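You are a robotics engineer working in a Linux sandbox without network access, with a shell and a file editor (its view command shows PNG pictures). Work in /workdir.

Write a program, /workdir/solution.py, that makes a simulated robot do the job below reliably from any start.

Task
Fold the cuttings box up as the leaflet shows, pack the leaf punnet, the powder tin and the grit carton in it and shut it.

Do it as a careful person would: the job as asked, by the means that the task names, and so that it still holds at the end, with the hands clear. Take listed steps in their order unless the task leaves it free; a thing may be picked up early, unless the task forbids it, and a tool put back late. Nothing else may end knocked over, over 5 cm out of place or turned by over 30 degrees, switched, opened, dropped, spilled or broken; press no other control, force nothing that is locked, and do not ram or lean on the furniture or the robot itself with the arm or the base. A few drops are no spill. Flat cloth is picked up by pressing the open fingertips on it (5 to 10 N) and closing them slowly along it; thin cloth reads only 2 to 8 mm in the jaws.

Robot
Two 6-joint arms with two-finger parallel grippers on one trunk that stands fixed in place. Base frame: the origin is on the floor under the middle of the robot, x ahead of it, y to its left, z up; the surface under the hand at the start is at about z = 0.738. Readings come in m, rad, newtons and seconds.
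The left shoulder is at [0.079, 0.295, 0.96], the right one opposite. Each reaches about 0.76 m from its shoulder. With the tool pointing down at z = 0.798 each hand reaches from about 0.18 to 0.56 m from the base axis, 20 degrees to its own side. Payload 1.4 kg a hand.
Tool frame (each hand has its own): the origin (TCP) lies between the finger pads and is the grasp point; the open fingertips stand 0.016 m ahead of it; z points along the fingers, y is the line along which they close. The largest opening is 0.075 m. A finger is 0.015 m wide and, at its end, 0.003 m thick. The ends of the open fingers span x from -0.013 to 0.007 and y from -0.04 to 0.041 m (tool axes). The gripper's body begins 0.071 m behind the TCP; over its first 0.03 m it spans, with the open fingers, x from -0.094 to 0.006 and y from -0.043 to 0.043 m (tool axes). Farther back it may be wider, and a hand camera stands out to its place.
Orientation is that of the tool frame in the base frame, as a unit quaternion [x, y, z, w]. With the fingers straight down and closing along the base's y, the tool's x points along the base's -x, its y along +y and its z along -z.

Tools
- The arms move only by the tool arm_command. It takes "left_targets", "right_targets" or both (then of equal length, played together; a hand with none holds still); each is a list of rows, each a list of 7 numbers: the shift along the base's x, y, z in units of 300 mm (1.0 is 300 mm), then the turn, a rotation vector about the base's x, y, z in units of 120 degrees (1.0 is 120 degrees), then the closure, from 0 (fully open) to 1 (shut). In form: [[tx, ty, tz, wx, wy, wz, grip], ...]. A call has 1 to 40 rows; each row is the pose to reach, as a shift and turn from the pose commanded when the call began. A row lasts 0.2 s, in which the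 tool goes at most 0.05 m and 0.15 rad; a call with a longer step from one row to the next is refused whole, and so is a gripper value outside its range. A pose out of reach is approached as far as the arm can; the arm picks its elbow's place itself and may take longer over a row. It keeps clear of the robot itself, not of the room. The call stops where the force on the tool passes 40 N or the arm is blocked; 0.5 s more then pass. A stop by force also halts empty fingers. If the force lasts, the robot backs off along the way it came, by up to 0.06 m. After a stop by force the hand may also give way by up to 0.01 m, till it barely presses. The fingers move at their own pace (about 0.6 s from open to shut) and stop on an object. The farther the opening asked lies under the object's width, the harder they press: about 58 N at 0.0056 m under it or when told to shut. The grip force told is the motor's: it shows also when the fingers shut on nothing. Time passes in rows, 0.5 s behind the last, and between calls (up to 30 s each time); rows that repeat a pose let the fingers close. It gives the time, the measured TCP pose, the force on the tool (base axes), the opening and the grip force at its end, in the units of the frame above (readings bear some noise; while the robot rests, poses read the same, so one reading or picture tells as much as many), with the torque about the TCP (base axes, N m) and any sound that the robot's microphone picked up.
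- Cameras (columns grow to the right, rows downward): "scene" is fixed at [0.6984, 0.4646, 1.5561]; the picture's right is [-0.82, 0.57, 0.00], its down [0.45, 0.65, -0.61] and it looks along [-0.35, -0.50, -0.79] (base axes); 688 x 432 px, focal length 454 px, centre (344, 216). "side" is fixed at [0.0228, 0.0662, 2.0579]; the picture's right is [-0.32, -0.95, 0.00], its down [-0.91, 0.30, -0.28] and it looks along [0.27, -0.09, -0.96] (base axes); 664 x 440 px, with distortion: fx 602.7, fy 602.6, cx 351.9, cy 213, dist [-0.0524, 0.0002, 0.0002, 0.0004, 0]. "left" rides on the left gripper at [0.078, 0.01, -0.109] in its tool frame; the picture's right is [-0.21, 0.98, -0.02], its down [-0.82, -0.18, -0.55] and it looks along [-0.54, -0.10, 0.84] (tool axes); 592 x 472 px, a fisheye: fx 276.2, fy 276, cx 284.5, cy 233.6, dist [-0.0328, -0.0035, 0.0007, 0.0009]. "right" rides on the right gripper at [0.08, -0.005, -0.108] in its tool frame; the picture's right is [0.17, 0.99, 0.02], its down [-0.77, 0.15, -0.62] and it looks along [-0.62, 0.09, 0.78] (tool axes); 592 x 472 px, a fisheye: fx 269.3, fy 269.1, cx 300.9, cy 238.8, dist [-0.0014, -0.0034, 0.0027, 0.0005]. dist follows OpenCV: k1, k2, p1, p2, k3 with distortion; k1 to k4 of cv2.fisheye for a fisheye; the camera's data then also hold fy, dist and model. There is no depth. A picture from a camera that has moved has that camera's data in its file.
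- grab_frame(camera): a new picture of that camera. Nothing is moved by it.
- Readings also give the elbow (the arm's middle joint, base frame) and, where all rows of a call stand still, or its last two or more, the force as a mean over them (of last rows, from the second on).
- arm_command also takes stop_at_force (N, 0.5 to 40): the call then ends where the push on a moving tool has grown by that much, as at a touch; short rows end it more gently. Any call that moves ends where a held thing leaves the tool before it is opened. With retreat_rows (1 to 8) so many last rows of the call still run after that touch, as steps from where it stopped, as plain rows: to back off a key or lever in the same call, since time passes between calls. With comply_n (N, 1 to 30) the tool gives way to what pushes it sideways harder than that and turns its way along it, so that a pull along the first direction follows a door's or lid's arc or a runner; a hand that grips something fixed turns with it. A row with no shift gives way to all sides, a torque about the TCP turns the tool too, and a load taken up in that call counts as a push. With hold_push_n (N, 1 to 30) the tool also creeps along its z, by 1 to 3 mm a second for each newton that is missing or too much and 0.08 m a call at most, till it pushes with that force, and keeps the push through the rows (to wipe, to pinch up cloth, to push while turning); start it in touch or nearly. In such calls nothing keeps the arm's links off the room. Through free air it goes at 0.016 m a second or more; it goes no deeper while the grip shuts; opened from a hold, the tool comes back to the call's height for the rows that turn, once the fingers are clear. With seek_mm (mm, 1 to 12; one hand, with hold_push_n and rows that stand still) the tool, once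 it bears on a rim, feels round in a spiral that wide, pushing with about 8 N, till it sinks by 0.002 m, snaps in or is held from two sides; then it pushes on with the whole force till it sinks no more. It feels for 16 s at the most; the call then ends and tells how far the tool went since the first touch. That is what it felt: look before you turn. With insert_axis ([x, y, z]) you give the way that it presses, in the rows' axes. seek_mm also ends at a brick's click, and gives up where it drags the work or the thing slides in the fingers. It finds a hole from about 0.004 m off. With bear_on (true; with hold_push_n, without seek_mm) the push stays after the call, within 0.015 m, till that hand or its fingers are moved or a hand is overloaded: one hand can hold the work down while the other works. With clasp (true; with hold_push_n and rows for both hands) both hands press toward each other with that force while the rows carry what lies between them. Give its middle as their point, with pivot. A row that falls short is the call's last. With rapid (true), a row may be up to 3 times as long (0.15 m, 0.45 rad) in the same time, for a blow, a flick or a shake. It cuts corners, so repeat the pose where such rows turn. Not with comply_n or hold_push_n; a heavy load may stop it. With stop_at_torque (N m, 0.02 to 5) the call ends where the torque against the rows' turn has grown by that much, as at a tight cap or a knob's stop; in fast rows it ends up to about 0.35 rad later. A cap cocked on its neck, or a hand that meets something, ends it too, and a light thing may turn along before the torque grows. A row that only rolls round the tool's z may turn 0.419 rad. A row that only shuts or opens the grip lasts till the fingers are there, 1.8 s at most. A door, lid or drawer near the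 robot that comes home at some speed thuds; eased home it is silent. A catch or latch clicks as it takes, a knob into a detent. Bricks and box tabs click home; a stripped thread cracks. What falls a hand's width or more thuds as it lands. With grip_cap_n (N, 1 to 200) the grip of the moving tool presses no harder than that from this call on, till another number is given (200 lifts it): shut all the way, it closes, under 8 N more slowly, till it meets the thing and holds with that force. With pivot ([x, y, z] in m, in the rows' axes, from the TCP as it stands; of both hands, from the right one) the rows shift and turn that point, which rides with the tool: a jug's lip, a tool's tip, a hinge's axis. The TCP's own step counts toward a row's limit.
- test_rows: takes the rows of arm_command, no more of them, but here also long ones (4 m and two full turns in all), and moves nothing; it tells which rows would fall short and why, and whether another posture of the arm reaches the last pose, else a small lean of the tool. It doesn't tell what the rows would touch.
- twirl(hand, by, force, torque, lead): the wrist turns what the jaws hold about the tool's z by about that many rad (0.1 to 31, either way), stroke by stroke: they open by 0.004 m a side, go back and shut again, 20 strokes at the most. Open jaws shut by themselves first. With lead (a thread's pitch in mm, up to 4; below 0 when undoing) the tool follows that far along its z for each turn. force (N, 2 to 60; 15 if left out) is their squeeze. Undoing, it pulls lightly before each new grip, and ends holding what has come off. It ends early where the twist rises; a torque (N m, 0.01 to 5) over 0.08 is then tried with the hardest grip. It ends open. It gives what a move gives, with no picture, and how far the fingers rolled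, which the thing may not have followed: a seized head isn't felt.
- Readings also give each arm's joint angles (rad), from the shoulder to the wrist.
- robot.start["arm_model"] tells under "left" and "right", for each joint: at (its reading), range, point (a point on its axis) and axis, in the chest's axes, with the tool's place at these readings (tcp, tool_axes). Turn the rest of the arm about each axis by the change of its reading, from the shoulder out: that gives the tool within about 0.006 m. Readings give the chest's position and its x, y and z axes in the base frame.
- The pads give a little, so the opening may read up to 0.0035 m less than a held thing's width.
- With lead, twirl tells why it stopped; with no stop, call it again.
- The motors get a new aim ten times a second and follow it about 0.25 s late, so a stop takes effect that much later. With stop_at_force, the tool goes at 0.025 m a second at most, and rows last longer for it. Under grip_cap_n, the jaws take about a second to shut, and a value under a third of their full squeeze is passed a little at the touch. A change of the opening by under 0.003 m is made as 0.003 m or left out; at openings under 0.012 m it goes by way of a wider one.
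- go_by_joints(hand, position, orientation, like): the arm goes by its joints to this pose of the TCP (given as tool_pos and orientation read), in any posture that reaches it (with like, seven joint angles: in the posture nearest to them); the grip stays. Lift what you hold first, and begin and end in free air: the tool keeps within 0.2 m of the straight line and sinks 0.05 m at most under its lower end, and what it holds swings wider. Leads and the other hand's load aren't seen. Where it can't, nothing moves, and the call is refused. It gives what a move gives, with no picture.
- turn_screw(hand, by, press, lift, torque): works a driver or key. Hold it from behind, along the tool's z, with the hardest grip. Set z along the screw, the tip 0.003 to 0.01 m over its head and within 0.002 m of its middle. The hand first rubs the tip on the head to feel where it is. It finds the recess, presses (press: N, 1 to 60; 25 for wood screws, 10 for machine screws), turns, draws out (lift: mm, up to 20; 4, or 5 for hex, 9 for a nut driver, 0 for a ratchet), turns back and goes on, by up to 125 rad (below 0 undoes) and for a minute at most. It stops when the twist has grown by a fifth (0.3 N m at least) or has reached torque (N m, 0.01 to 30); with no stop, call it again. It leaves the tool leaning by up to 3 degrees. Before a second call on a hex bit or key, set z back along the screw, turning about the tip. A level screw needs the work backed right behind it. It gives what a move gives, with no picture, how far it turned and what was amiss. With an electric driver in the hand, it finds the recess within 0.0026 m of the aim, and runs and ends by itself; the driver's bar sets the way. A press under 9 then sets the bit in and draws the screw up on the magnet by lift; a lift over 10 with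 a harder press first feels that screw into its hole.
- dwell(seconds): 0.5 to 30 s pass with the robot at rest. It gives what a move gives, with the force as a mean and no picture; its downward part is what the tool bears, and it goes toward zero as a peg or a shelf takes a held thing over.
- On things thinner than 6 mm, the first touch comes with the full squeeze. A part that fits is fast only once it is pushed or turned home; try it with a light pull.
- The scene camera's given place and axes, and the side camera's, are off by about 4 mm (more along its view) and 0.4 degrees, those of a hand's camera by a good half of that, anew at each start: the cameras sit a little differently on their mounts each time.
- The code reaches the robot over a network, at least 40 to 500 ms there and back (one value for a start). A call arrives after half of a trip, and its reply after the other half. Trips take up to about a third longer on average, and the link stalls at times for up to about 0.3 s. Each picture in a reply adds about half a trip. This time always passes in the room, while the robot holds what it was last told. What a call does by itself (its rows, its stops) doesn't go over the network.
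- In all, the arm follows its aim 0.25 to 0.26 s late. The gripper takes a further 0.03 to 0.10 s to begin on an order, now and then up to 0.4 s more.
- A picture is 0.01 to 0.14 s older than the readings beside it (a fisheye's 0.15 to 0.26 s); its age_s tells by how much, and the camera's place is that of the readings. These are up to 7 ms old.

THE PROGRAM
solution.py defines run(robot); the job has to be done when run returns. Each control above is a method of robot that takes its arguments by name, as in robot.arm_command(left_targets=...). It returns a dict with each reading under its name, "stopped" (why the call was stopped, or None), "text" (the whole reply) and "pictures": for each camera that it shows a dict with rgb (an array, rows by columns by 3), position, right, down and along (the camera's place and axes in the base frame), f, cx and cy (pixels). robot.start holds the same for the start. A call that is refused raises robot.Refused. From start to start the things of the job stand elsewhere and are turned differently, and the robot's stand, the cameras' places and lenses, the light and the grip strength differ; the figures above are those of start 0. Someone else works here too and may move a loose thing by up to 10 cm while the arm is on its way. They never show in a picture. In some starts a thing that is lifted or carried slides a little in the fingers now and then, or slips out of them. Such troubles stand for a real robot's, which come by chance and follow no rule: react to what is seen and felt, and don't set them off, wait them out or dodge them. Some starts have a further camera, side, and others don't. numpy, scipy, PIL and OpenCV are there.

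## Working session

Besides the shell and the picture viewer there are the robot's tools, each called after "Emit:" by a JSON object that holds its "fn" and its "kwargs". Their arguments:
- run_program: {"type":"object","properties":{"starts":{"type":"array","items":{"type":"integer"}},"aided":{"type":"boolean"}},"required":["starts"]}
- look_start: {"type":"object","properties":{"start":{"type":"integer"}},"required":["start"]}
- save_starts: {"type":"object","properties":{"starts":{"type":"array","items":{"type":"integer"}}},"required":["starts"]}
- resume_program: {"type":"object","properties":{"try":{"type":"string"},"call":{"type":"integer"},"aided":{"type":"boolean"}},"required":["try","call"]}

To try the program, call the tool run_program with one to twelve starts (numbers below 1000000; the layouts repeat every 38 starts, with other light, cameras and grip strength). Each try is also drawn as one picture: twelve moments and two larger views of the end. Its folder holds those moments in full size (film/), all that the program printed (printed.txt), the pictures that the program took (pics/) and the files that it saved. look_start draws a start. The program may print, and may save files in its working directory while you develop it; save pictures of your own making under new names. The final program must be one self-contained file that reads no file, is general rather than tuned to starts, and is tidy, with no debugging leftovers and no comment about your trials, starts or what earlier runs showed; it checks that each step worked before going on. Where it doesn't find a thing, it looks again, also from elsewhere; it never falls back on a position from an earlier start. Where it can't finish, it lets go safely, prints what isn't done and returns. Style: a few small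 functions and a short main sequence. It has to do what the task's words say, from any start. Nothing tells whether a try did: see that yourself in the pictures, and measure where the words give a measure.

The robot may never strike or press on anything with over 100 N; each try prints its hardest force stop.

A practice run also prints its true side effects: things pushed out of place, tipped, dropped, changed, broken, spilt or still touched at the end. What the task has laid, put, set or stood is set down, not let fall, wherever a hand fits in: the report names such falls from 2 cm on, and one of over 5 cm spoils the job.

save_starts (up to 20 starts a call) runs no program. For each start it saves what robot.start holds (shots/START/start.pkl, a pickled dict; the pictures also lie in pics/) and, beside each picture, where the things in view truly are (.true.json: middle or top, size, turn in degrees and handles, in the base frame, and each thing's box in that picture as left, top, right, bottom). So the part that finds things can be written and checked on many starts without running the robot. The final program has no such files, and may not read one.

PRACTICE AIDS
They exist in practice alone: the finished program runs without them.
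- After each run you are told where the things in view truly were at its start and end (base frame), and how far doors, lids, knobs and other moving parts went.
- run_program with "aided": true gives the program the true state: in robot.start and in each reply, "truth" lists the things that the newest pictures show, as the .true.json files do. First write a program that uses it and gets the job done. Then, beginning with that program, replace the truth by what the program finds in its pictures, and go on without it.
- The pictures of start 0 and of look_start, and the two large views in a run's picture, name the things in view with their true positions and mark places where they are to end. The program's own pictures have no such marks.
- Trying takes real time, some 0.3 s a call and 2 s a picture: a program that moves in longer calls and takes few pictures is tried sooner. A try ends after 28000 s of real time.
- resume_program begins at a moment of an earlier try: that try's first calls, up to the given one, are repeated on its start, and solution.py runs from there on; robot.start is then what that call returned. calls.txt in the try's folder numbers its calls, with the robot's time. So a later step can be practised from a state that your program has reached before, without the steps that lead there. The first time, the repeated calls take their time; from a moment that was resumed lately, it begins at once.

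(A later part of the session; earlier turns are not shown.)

Emit:
{"fn": "run_program", "kwargs": {"starts": [2,3,4,5,6,7], "aided": true}}

```text
start 2: the program ran to its end; ended at 900 s after 358 calls; force stops 0; side effects: none; picture: runs/068_start2/film.png
truly, at the start (base frame, m): cuttings box middle [0.414, -0.091, 0.732], turned -57.0 degrees; leaf punnet middle [0.474, 0.241, 0.74], turned 112.0 degrees; cuttings box inside top [0.415, -0.09, 0.733], turned -57.0 degrees; powder tin middle [0.38, 0.263, 0.74], turned 13.0 degrees; grit carton middle [0.421, -0.516, 0.741], turned 40.0 degrees; cuttings box right front ear middle [0.394, -0.233, 0.732], turned to -0.0 degrees (shut 90.0, open 0.0); cuttings box right side middle [0.473, -0.181, 0.732], turned to -0.0 degrees (shut 90.0, open 0.0); cuttings box wall top middle [0.311, -0.16, 0.732], turned to -0.0 degrees (shut 90.0, open 0.0); cuttings box front wall middle [0.335, -0.144, 0.732], turned to -0.0 degrees (shut 90.0, open 0.0); cuttings box inner wall middle [0.287, -0.175, 0.732], turned to -0.0 degrees (shut 90.0, open 0.0); cuttings box right back ear middle [0.552, -0.128, 0.732], turned to 0.0 degrees (shut 90.0, open 0.0); cuttings box left front ear middle [0.276, -0.054, 0.732], turned to -0.0 degrees (shut 90.0, open 0.0); cuttings box back wall middle [0.493, -0.039, 0.732], turned to -0.0 degrees (shut 90.0, open 0.0); cuttings box left side middle [0.355, -0.002, 0.732], turned to -0.0 degrees (shut 90.0, open 0.0); cuttings box right lid wing middle [0.623, -0.068, 0.732], turned to 0.0 degrees (shut 90.0, open 0.0); cuttings box left back ear middle [0.434, 0.05, 0.732], turned to 0.0 degrees (shut 90.0, open 0.0)
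truly, at the end (base frame, m): cuttings box middle [0.374, -0.048, 0.732], turned -3.0 degrees; leaf punnet middle [0.41, -0.053, 0.743], turned 87.0 degrees; cuttings box inside top [0.374, -0.046, 0.733], turned -3.0 degrees; powder tin middle [0.341, -0.018, 0.743], turned -75.0 degrees; grit carton middle [0.34, -0.067, 0.744], turned -5.0 degrees; cuttings box wall top middle [0.37, -0.114, 0.783], turned to 87.4 degrees (shut 90.0, open 0.0); cuttings box front wall middle [0.37, -0.117, 0.757], turned to 89.4 degrees (shut 90.0, open 0.0); cuttings box inner wall middle [0.37, -0.11, 0.758], turned to 91.8 degrees (shut 90.0, open 0.0); cuttings box left front ear middle [0.318, -0.11, 0.757], turned to 89.6 degrees (shut 90.0, open 0.0); cuttings box right front ear middle [0.422, -0.116, 0.757], turned to 89.6 degrees (shut 90.0, open 0.0); cuttings box lid flap middle [0.37, -0.105, 0.755], turned to 84.6 degrees (shut 90.0, open 0.0); cuttings box lid middle [0.374, -0.041, 0.779], turned to 95.1 degrees (shut 90.0, open 0.0); cuttings box left side middle [0.292, -0.043, 0.757], turned to 89.8 degrees (shut 90.0, open 0.0); cuttings box right side middle [0.455, -0.052, 0.757], turned to 89.8 degrees (shut 90.0, open 0.0); cuttings box left lid wing middle [0.297, -0.038, 0.76], turned to 90.1 degrees (shut 90.0, open 0.0); cuttings box right lid wing middle [0.45, -0.047, 0.76], turned to 91.8 degrees (shut 90.0, open 0.0)
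truly, parts that move: cuttings box right front ear turns from 90 (shut) to 0 (open) degrees: -0 at the start, -70.7 to 143.5 on the way, 89.6 at the end; cuttings box right side turns from 90 (shut) to 0 (open) degrees: -0 at the start, -0 to 158.5 on the way, 89.8 at the end; cuttings box wall top turns from 90 (shut) to 0 (open) degrees: -0 at the start, -0 to 97.4 on the way, 87.4 at the end; cuttings box front wall turns from 90 (shut) to 0 (open) degrees: -0 at the start, -0.1 to 90.5 on the way, 89.4 at the end; cuttings box inner wall turns from 90 (shut) to 0 (open) degrees: -0 at the start, -0 to 115.4 on the way, 91.8 at the end; cuttings box right back ear turns from 90 (shut) to 0 (open) degrees: 0 at the start, -70.6 to 143.1 on the way, 90.9 at the end; cuttings box left front ear turns from 90 (shut) to 0 (open) degrees: -0 at the start, -57.2 to 142.7 on the way, 89.6 at the end; cuttings box back wall turns from 90 (shut) to 0 (open) degrees: -0 at the start, -1.7 to 90.5 on the way, 90.2 at the end
The box is folded, packed and shut.

start 3: the program ran to its end; ended at 857 s after 304 calls; force stops 0; side effects: none; picture: runs/068_start3/film.png
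truly, at the start (base frame, m): cuttings box middle [0.425, 0.027, 0.732], turned 157.0 degrees; leaf punnet middle [0.406, 0.365, 0.741], turned -32.0 degrees; cuttings box inside top [0.424, 0.026, 0.734], turned 157.0 degrees; powder tin middle [0.548, -0.212, 0.742], turned 143.0 degrees; grit carton middle [0.521, 0.317, 0.74], turned -74.0 degrees; cuttings box right front ear middle [0.364, 0.157, 0.732], turned to -0.0 degrees (shut 90.0, open 0.0); cuttings box back wall middle [0.388, -0.06, 0.732], turned to -0.0 degrees (shut 90.0, open 0.0); cuttings box right back ear middle [0.289, -0.017, 0.732], turned to 0.0 degrees (shut 90.0, open 0.0); cuttings box right lid wing middle [0.263, -0.107, 0.732], turned to 0.0 degrees (shut 90.0, open 0.0); cuttings box lid middle [0.353, -0.142, 0.732], turned to 0.0 degrees (shut 90.0, open 0.0); cuttings box right side middle [0.326, 0.069, 0.732], turned to -0.0 degrees (shut 90.0, open 0.0); cuttings box wall top middle [0.473, 0.141, 0.732], turned to -0.0 degrees (shut 90.0, open 0.0); cuttings box front wall middle [0.462, 0.115, 0.732], turned to -0.0 degrees (shut 90.0, open 0.0); cuttings box inner wall middle [0.485, 0.167, 0.732], turned to -0.0 degrees (shut 90.0, open 0.0); cuttings box lid flap middle [0.319, -0.22, 0.732], turned to 0.0 degrees (shut 90.0, open 0.0); cuttings box left lid wing middle [0.44, -0.183, 0.732], turned to 0.0 degrees (shut 90.0, open 0.0)
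truly, at the end (base frame, m): cuttings box middle [0.368, 0.046, 0.732], turned -179.0 degrees; leaf punnet middle [0.406, 0.365, 0.741], turned -32.0 degrees; cuttings box inside top [0.368, 0.045, 0.734], turned -179.0 degrees; powder tin middle [0.38, -0.363, 0.742], turned 131.0 degrees; grit carton middle [0.3, 0.339, 0.74], turned -67.0 degrees; cuttings box lid flap middle [0.374, -0.223, 0.732], turned to 0.0 degrees (shut 90.0, open 0.0); cuttings box inner wall middle [0.365, 0.199, 0.732], turned to -0.0 degrees (shut 90.0, open 0.0); cuttings box wall top middle [0.366, 0.17, 0.732], turned to 0.2 degrees (shut 90.0, open 0.0); cuttings box front wall middle [0.367, 0.141, 0.732], turned to -0.0 degrees (shut 90.0, open 0.0); cuttings box left front ear middle [0.421, 0.116, 0.759], turned to 84.0 degrees (shut 90.0, open 0.0); cuttings box right front ear middle [0.314, 0.114, 0.758], turned to 83.8 degrees (shut 90.0, open 0.0); cuttings box lid middle [0.372, -0.138, 0.732], turned to 0.0 degrees (shut 90.0, open 0.0); cuttings box left lid wing middle [0.468, -0.139, 0.732], turned to 0.1 degrees (shut 90.0, open 0.0); cuttings box right lid wing middle [0.276, -0.143, 0.732], turned to 0.1 degrees (shut 90.0, open 0.0); cuttings box left side middle [0.451, 0.048, 0.758], turned to 87.4 degrees (shut 90.0, open 0.0); cuttings box right side middle [0.287, 0.045, 0.758], turned to 89.6 degrees (shut 90.0, open 0.0)
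truly, parts that move: cuttings box right front ear turns from 90 (shut) to 0 (open) degrees: -0 at the start, -69.1 to 142.7 on the way, 83.8 at the end; cuttings box back wall turns from 90 (shut) to 0 (open) degrees: -0 at the start, -1.3 to -0 on the way, -0 at the end; cuttings box right back ear turns from 90 (shut) to 0 (open) degrees: 0 at the start, -69 to 0 on the way, -38.3 at the end; cuttings box right lid wing turns from 90 (shut) to 0 (open) degrees: 0 at the start, 0 to 0.1 on the way, 0.1 at the end; cuttings box lid turns from 90 (shut) to 0 (open) degrees: 0 at the start, 0 to 1 on the way, 0 at the end; cuttings box right side turns from 90 (shut) to 0 (open) degrees: -0 at the start, -0 to 157.9 on the way, 89.6 at the end; cuttings box wall top turns from 90 (shut) to 0 (open) degrees: -0 at the start, -0 to 0.2 on the way, 0.2 at the end; cuttings box front wall turns from 90 (shut) to 0 (open) degrees: -0 at the start, -0 to 0.4 on the way, -0 at the end
Stopped: the ears are not folded in. Not done: ears in, front wall up and locked, wings and flap up, packing, back wall up and lid shut.

start 4: the program ran to its end; ended at 864 s after 323 calls; force stops 0; side effects: none; picture: runs/068_start4/film.png
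truly, at the start (base frame, m): cuttings box middle [0.369, 0.09, 0.74], turned 178.0 degrees; leaf punnet middle [0.374, 0.349, 0.749], turned 15.0 degrees; cuttings box inside top [0.369, 0.088, 0.742], turned 178.0 degrees; powder tin middle [0.333, -0.247, 0.748], turned -42.0 degrees; grit carton middle [0.557, 0.344, 0.749], turned -32.0 degrees; cuttings box right back ear middle [0.258, 0.0, 0.74], turned to 0.0 degrees (shut 90.0, open 0.0); cuttings box right lid wing middle [0.265, -0.093, 0.74], turned to 0.0 degrees (shut 90.0, open 0.0); cuttings box back wall middle [0.365, -0.005, 0.74], turned to -0.0 degrees (shut 90.0, open 0.0); cuttings box right side middle [0.262, 0.095, 0.74], turned to -0.0 degrees (shut 90.0, open 0.0); cuttings box lid middle [0.361, -0.094, 0.74], turned to -0.0 degrees (shut 90.0, open 0.0); cuttings box inner wall middle [0.375, 0.242, 0.74], turned to -0.0 degrees (shut 90.0, open 0.0); cuttings box wall top middle [0.374, 0.214, 0.74], turned to -0.0 degrees (shut 90.0, open 0.0); cuttings box right front ear middle [0.266, 0.189, 0.74], turned to -0.0 degrees (shut 90.0, open 0.0); cuttings box front wall middle [0.373, 0.185, 0.74], turned to -0.0 degrees (shut 90.0, open 0.0); cuttings box lid flap middle [0.358, -0.179, 0.74], turned to 0.0 degrees (shut 90.0, open 0.0); cuttings box left back ear middle [0.472, -0.009, 0.74], turned to 0.0 degrees (shut 90.0, open 0.0)
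truly, at the end (base frame, m): cuttings box middle [0.375, 0.047, 0.74], turned -179.0 degrees; leaf punnet middle [0.409, 0.048, 0.752], turned -88.0 degrees; cuttings box inside top [0.375, 0.045, 0.742], turned -179.0 degrees; powder tin middle [0.342, 0.022, 0.751], turned 37.0 degrees; grit carton middle [0.342, 0.07, 0.752], turned 2.0 degrees; cuttings box wall top middle [0.374, 0.113, 0.791], turned to 86.1 degrees (shut 90.0, open 0.0); cuttings box front wall middle [0.374, 0.116, 0.766], turned to 89.4 degrees (shut 90.0, open 0.0); cuttings box lid flap middle [0.374, 0.105, 0.773], turned to 88.2 degrees (shut 90.0, open 0.0); cuttings box inner wall middle [0.374, 0.109, 0.766], turned to 93.1 degrees (shut 90.0, open 0.0); cuttings box right front ear middle [0.322, 0.112, 0.766], turned to 89.6 degrees (shut 90.0, open 0.0); cuttings box left front ear middle [0.426, 0.113, 0.766], turned to 89.6 degrees (shut 90.0, open 0.0); cuttings box lid middle [0.375, 0.04, 0.792], turned to 91.4 degrees (shut 90.0, open 0.0); cuttings box right lid wing middle [0.298, 0.042, 0.773], turned to 90.5 degrees (shut 90.0, open 0.0); cuttings box left lid wing middle [0.451, 0.044, 0.773], turned to 93.4 degrees (shut 90.0, open 0.0); cuttings box right side middle [0.293, 0.046, 0.766], turned to 89.6 degrees (shut 90.0, open 0.0); cuttings box left side middle [0.456, 0.048, 0.766], turned to 89.6 degrees (shut 90.0, open 0.0)
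truly, parts that move: cuttings box right back ear turns from 90 (shut) to 0 (open) degrees: 0 at the start, -55.1 to 142.6 on the way, 90 at the end; cuttings box right lid wing turns from 90 (shut) to 0 (open) degrees: 0 at the start, 0 to 172 on the way, 90.5 at the end; cuttings box back wall turns from 90 (shut) to 0 (open) degrees: -0 at the start, -1.4 to 90.5 on the way, 90.5 at the end; cuttings box right side turns from 90 (shut) to 0 (open) degrees: -0 at the start, -0 to 153.7 on the way, 89.6 at the end; cuttings box lid turns from 90 (shut) to 0 (open) degrees: -0 at the start, -1 to 92.5 on the way, 91.4 at the end; cuttings box inner wall turns from 90 (shut) to 0 (open) degrees: -0 at the start, -0 to 117.2 on the way, 93.1 at the end; cuttings box wall top turns from 90 (shut) to 0 (open) degrees: -0 at the start, -0 to 97.5 on the way, 86.1 at the end; cuttings box right front ear turns from 90 (shut) to 0 (open) degrees: -0 at the start, -55.2 to 142.9 on the way, 89.6 at the end
The box is folded, packed and shut.

start 5: the program ran to its end; ended at 868 s after 329 calls; force stops 0; side effects: none; picture: runs/068_start5/film.png
truly, at the start (base frame, m): cuttings box middle [0.537, -0.178, 0.742], turned -14.0 degrees; leaf punnet middle [0.364, 0.309, 0.75], turned 116.0 degrees; cuttings box inside top [0.537, -0.176, 0.743], turned -14.0 degrees; powder tin middle [0.331, 0.052, 0.751], turned 49.0 degrees; grit carton middle [0.335, -0.541, 0.75], turned -157.0 degrees; cuttings box left front ear middle [0.411, -0.245, 0.742], turned to -0.0 degrees (shut 90.0, open 0.0); cuttings box left side middle [0.433, -0.153, 0.742], turned to -0.0 degrees (shut 90.0, open 0.0); cuttings box left back ear middle [0.455,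 -0.061, 0.742], turned to 0.0 degrees (shut 90.0, open 0.0); cuttings box left lid wing middle [0.488, 0.027, 0.742], turned to 0.0 degrees (shut 90.0, open 0.0); cuttings box front wall middle [0.515, -0.27, 0.742], turned to -0.0 degrees (shut 90.0, open 0.0); cuttings box wall top middle [0.508, -0.298, 0.742], turned to -0.0 degrees (shut 90.0, open 0.0); cuttings box inner wall middle [0.501, -0.326, 0.742], turned to -0.0 degrees (shut 90.0, open 0.0); cuttings box back wall middle [0.559, -0.086, 0.742], turned to -0.0 degrees (shut 90.0, open 0.0); cuttings box lid middle [0.58, 0.001, 0.742], turned to 0.0 degrees (shut 90.0, open 0.0); cuttings box right front ear middle [0.619, -0.296, 0.742], turned to -0.0 degrees (shut 90.0, open 0.0); cuttings box right side middle [0.641, -0.203, 0.742], turned to -0.0 degrees (shut 90.0, open 0.0)
truly, at the end (base frame, m): cuttings box middle [0.395, -0.049, 0.742], turned 1.0 degrees; leaf punnet middle [0.43, -0.05, 0.753], turned 91.0 degrees; cuttings box inside top [0.395, -0.048, 0.743], turned 1.0 degrees; powder tin middle [0.354, -0.018, 0.754], turned 1.0 degrees; grit carton middle [0.355, -0.071, 0.753], turned 178.0 degrees; cuttings box wall top middle [0.396, -0.115, 0.793], turned to 87.7 degrees (shut 90.0, open 0.0); cuttings box front wall middle [0.396, -0.119, 0.767], turned to 89.4 degrees (shut 90.0, open 0.0); cuttings box inner wall middle [0.396, -0.111, 0.768], turned to 91.5 degrees (shut 90.0, open 0.0); cuttings box lid flap middle [0.396, -0.107, 0.771], turned to 87.0 degrees (shut 90.0, open 0.0); cuttings box left front ear middle [0.344, -0.116, 0.768], turned to 89.6 degrees (shut 90.0, open 0.0); cuttings box right front ear middle [0.449, -0.114, 0.768], turned to 89.6 degrees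 (shut 90.0, open 0.0); cuttings box lid middle [0.395, -0.042, 0.792], turned to 92.7 degrees (shut 90.0, open 0.0); cuttings box left lid wing middle [0.318, -0.047, 0.773], turned to 90.3 degrees (shut 90.0, open 0.0); cuttings box left side middle [0.313, -0.051, 0.767], turned to 89.6 degrees (shut 90.0, open 0.0); cuttings box right lid wing middle [0.471, -0.043, 0.773], turned to 93.2 degrees (shut 90.0, open 0.0); cuttings box right side middle [0.476, -0.047, 0.767], turned to 89.6 degrees (shut 90.0, open 0.0)
truly, parts that move: cuttings box left front ear turns from 90 (shut) to 0 (open) degrees: -0 at the start, -63.5 to 142.7 on the way, 89.6 at the end; cuttings box left side turns from 90 (shut) to 0 (open) degrees: -0 at the start, -0 to 156.2 on the way, 89.6 at the end; cuttings box left back ear turns from 90 (shut) to 0 (open) degrees: 0 at the start, -63.4 to 142.6 on the way, 90 at the end; cuttings box left lid wing turns from 90 (shut) to 0 (open) degrees: 0 at the start, 0 to 172 on the way, 90.3 at the end; cuttings box front wall turns from 90 (shut) to 0 (open) degrees: -0 at the start, -0.1 to 90.5 on the way, 89.4 at the end; cuttings box wall top turns from 90 (shut) to 0 (open) degrees: -0 at the start, -0.1 to 98.1 on the way, 87.7 at the end; cuttings box inner wall turns from 90 (shut) to 0 (open) degrees: -0 at the start, -0.1 to 115.6 on the way, 91.5 at the end; cuttings box back wall turns from 90 (shut) to 0 (open) degrees: -0 at the start, -1.4 to 90.5 on the way, 90.5 at the end
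The box is folded, packed and shut.

start 6: the program ran to its end; ended at 874 s after 321 calls; force stops 0; side effects: none; picture: runs/068_start6/film.png
truly, at the start (base frame, m): cuttings box middle [0.446, 0.064, 0.742], turned -160.0 degrees; leaf punnet middle [0.477, -0.359, 0.751], turned 150.0 degrees; cuttings box inside top [0.446, 0.063, 0.744], turned -160.0 degrees; powder tin middle [0.249, 0.113, 0.752], turned -6.0 degrees; grit carton middle [0.369, 0.353, 0.751], turned 33.0 degrees; cuttings box inner wall middle [0.393, 0.207, 0.742], turned to -0.0 degrees (shut 90.0, open 0.0); cuttings box wall top middle [0.403, 0.181, 0.742], turned to -0.0 degrees (shut 90.0, open 0.0); cuttings box right back ear middle [0.378, -0.061, 0.742], turned to 0.0 degrees (shut 90.0, open 0.0); cuttings box front wall middle [0.413, 0.153, 0.742], turned to -0.0 degrees (shut 90.0, open 0.0); cuttings box right front ear middle [0.313, 0.117, 0.742], turned to -0.0 degrees (shut 90.0, open 0.0); cuttings box right lid wing middle [0.42, -0.144, 0.742], turned to 0.0 degrees (shut 90.0, open 0.0); cuttings box right side middle [0.345, 0.028, 0.742], turned to -0.0 degrees (shut 90.0, open 0.0); cuttings box left front ear middle [0.514, 0.19, 0.742], turned to -0.0 degrees (shut 90.0, open 0.0); cuttings box back wall middle [0.478, -0.025, 0.742], turned to -0.0 degrees (shut 90.0, open 0.0); cuttings box lid middle [0.509, -0.109, 0.742], turned to 0.0 degrees (shut 90.0, open 0.0); cuttings box left side middle [0.546, 0.101, 0.742], turned to -0.0 degrees (shut 90.0, open 0.0)
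truly, at the end (base frame, m): cuttings box middle [0.381, 0.05, 0.742], turned -179.0 degrees; leaf punnet middle [0.413, 0.058, 0.754], turned -88.0 degrees; cuttings box inside top [0.381, 0.048, 0.744], turned -179.0 degrees; powder tin middle [0.342, 0.074, 0.755], turned -50.0 degrees; grit carton middle [0.348, 0.022, 0.754], turned 2.0 degrees; cuttings box wall top middle [0.38, 0.116, 0.794], turned to 88.4 degrees (shut 90.0, open 0.0); cuttings box front wall middle [0.38, 0.119, 0.768], turned to 89.4 degrees (shut 90.0, open 0.0); cuttings box inner wall middle [0.38, 0.112, 0.769], turned to 90.8 degrees (shut 90.0, open 0.0); cuttings box lid flap middle [0.38, 0.107, 0.772], turned to 87.2 degrees (shut 90.0, open 0.0); cuttings box right front ear middle [0.327, 0.115, 0.768], turned to 89.6 degrees (shut 90.0, open 0.0); cuttings box left front ear middle [0.432, 0.117, 0.768], turned to 89.6 degrees (shut 90.0, open 0.0); cuttings box lid middle [0.381, 0.043, 0.793], turned to 92.5 degrees (shut 90.0, open 0.0); cuttings box right lid wing middle [0.304, 0.044, 0.774], turned to 90.3 degrees (shut 90.0, open 0.0); cuttings box right side middle [0.299, 0.048, 0.768], turned to 89.6 degrees (shut 90.0, open 0.0); cuttings box left lid wing middle [0.457, 0.047, 0.774], turned to 93.4 degrees (shut 90.0, open 0.0); cuttings box left side middle [0.463, 0.051, 0.768], turned to 89.6 degrees (shut 90.0, open 0.0)
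truly, parts that move: cuttings box inner wall turns from 90 (shut) to 0 (open) degrees: -0 at the start, -0 to 115 on the way, 90.8 at the end; cuttings box wall top turns from 90 (shut) to 0 (open) degrees: -0 at the start, -0.4 to 97.2 on the way, 88.4 at the end; cuttings box right back ear turns from 90 (shut) to 0 (open) degrees: 0 at the start, -55.5 to 143.1 on the way, 90 at the end; cuttings box front wall turns from 90 (shut) to 0 (open) degrees: -0 at the start, -0.1 to 90.5 on the way, 89.4 at the end; cuttings box right front ear turns from 90 (shut) to 0 (open) degrees: -0 at the start, -55.5 to 142.6 on the way, 89.6 at the end; cuttings box right lid wing turns from 90 (shut) to 0 (open) degrees: 0 at the start, 0 to 172 on the way, 90.3 at the end; cuttings box right side turns from 90 (shut) to 0 (open) degrees: -0 at the start, -0 to 153.9 on the way, 89.6 at the end; cuttings box left front ear turns from 90 (shut) to 0 (open) degrees: -0 at the start, -53.2 to 143.3 on the way, 89.6 at the end
The box is folded, packed and shut.

start 7: the program ran to its end; ended at 868 s after 316 calls; force stops 0; side effects: none; picture: runs/068_start7/film.png
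truly, at the start (base frame, m): cuttings box middle [0.383, 0.15, 0.747], turned 169.0 degrees; leaf punnet middle [0.347, -0.322, 0.756], turned -81.0 degrees; cuttings box inside top [0.383, 0.149, 0.748], turned 169.0 degrees; powder tin middle [0.571, 0.216, 0.756], turned 157.0 degrees; grit carton middle [0.463, 0.423, 0.755], turned 41.0 degrees; cuttings box right lid wing middle [0.253, -0.015, 0.747], turned to 0.0 degrees (shut 90.0, open 0.0); cuttings box lid middle [0.348, -0.03, 0.747], turned to -0.0 degrees (shut 90.0, open 0.0); cuttings box right back ear middle [0.26, 0.078, 0.747], turned to 0.0 degrees (shut 90.0, open 0.0); cuttings box lid flap middle [0.331, -0.114, 0.747], turned to 0.0 degrees (shut 90.0, open 0.0); cuttings box back wall middle [0.365, 0.057, 0.747], turned to -0.0 degrees (shut 90.0, open 0.0); cuttings box left lid wing middle [0.441, -0.052, 0.747], turned to 0.0 degrees (shut 90.0, open 0.0); cuttings box right front ear middle [0.297, 0.264, 0.747], turned to -0.0 degrees (shut 90.0, open 0.0); cuttings box right side middle [0.278, 0.171, 0.747], turned to -0.0 degrees (shut 90.0, open 0.0); cuttings box left back ear middle [0.47, 0.037, 0.747], turned to 0.0 degrees (shut 90.0, open 0.0); cuttings box front wall middle [0.401, 0.243, 0.747], turned to -0.0 degrees (shut 90.0, open 0.0); cuttings box wall top middle [0.407, 0.272, 0.747], turned to -0.0 degrees (shut 90.0, open 0.0)
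truly, at the end (base frame, m): cuttings box middle [0.379, 0.047, 0.747], turned -180.0 degrees; leaf punnet middle [0.412, 0.051, 0.759], turned 92.0 degrees; cuttings box inside top [0.379, 0.046, 0.748], turned -180.0 degrees; powder tin middle [0.345, 0.076, 0.759], turned 80.0 degrees; grit carton middle [0.347, 0.024, 0.758], turned 1.0 degrees; cuttings box wall top middle [0.379, 0.114, 0.798], turned to 88.0 degrees (shut 90.0, open 0.0); cuttings box front wall middle [0.379, 0.117, 0.773], turned to 89.4 degrees (shut 90.0, open 0.0); cuttings box inner wall middle [0.379, 0.11, 0.773], turned to 91.2 degrees (shut 90.0, open 0.0); cuttings box lid flap middle [0.379, 0.105, 0.778], turned to 87.6 degrees (shut 90.0, open 0.0); cuttings box right front ear middle [0.326, 0.113, 0.773], turned to 89.6 degrees (shut 90.0, open 0.0); cuttings box left front ear middle [0.431, 0.114, 0.773], turned to 89.6 degrees (shut 90.0, open 0.0); cuttings box lid middle [0.379, 0.04, 0.798], turned to 92.1 degrees (shut 90.0, open 0.0); cuttings box right lid wing middle [0.302, 0.043, 0.779], turned to 89.9 degrees (shut 90.0, open 0.0); cuttings box left lid wing middle [0.455, 0.044, 0.779], turned to 93.2 degrees (shut 90.0, open 0.0); cuttings box right side middle [0.297, 0.047, 0.773], turned to 89.6 degrees (shut 90.0, open 0.0); cuttings box left side middle [0.461, 0.048, 0.773], turned to 89.6 degrees (shut 90.0, open 0.0)
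truly, parts that move: cuttings box right lid wing turns from 90 (shut) to 0 (open) degrees: 0 at the start, 0 to 172 on the way, 89.9 at the end; cuttings box lid turns from 90 (shut) to 0 (open) degrees: -0 at the start, -0.9 to 92.5 on the way, 92.1 at the end; cuttings box right back ear turns from 90 (shut) to 0 (open) degrees: 0 at the start, -60.3 to 143.2 on the way, 90 at the end; cuttings box lid flap turns from 90 (shut) to 0 (open) degrees: 0 at the start, 0 to 141.5 on the way, 87.6 at the end; cuttings box back wall turns from 90 (shut) to 0 (open) degrees: -0 at the start, -1.9 to 90.5 on the way, 90.5 at the end; cuttings box left lid wing turns from 90 (shut) to 0 (open) degrees: 0 at the start, 0 to 172 on the way, 93.2 at the end; cuttings box right front ear turns from 90 (shut) to 0 (open) degrees: -0 at the start, -60.3 to 143.4 on the way, 89.6 at the end; cuttings box right side turns from 90 (shut) to 0 (open) degrees: -0 at the start, -0 to 155.2 on the way, 89.6 at the end
The box is folded, packed and shut.
```

```bash
cd /workdir; ./sm 068
```

```text
start2 layin@0:L sides@101:L ears@132:LL front@168:L wings@205:L packi@245:L back@299:LL END The box is folded, packed and shut.
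start3 layin@0:L sides@109:LL ears@150:LLLLLLLLLLL END Stopped: the ears are not folded in. Not done: ears in, 
start4 layin@0:L sides@91:L ears@122:LL front@158:L wings@195:L packi@235:L back@289:L END The box is folded, packed and shut.
start5 layin@0:L sides@97:L ears@128:LL front@164:L wings@201:L packi@241:L back@295:L END The box is folded, packed and shut.
start6 layin@0:L sides@89:L ears@120:LL front@156:L wings@193:L packi@233:L back@287:L END The box is folded, packed and shut.
start7 layin@0:L sides@84:L ears@115:LL front@151:L wings@188:L packi@228:L back@282:L END The box is folded, packed and shut.
```

```bash
cd /workdir; ls; ls w w/p; wc w/p/*
```

```text
lg
lq
mk
pics
runs
shots
sm
sol
solution.py
start0
w
w:
__pycache__
a.png
b.png
cal1.pkl
cal1.py
cal2.py
cal3.py
cal_0_left.npy
cal_0_right.npy
cal_23_left.npy
cal_23_right.npy
cal_8_left.npy
cal_8_right.npy
cam.py
clr.py
dev.py
dr
dry.py
dry2.py
dv.py
e.py
exp.py
fr.py
fr2.py
geo.py
geo2.py
job.py
job_056.py
kp.py
lib.py
log.txt
main.py
mo.py
mo_056.py
mont.py
newcal0.pkl
newcal23.pkl
newcal8.pkl
o1.txt
o2.txt
p
sights.pkl
sub.py
survey.py
t.py
t1.py
t10.py
t2.py
t3.py
t4.py
t5.py
t6.py
t7.py
t8.py
t9.py
tipshape.py
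top.py
xn.py

w/p:
1_geo.py
2_arm.py
3_see.py
4_things.py
5_move.py
5z_carry.py
6_ready.py
7_fold.py
8_shut.py
  142   702  5043 w/p/1_geo.py
  124   777  6353 w/p/2_arm.py
  175  1084  8851 w/p/3_see.py
   50   279  2287 w/p/4_things.py
  160   857  7626 w/p/5_move.py
   63   393  3080 w/p/5z_carry.py
  120   783  6002 w/p/6_ready.py
  198  1436 10143 w/p/7_fold.py
  135   808  6420 w/p/8_shut.py
 1167  7119 55805 total
```

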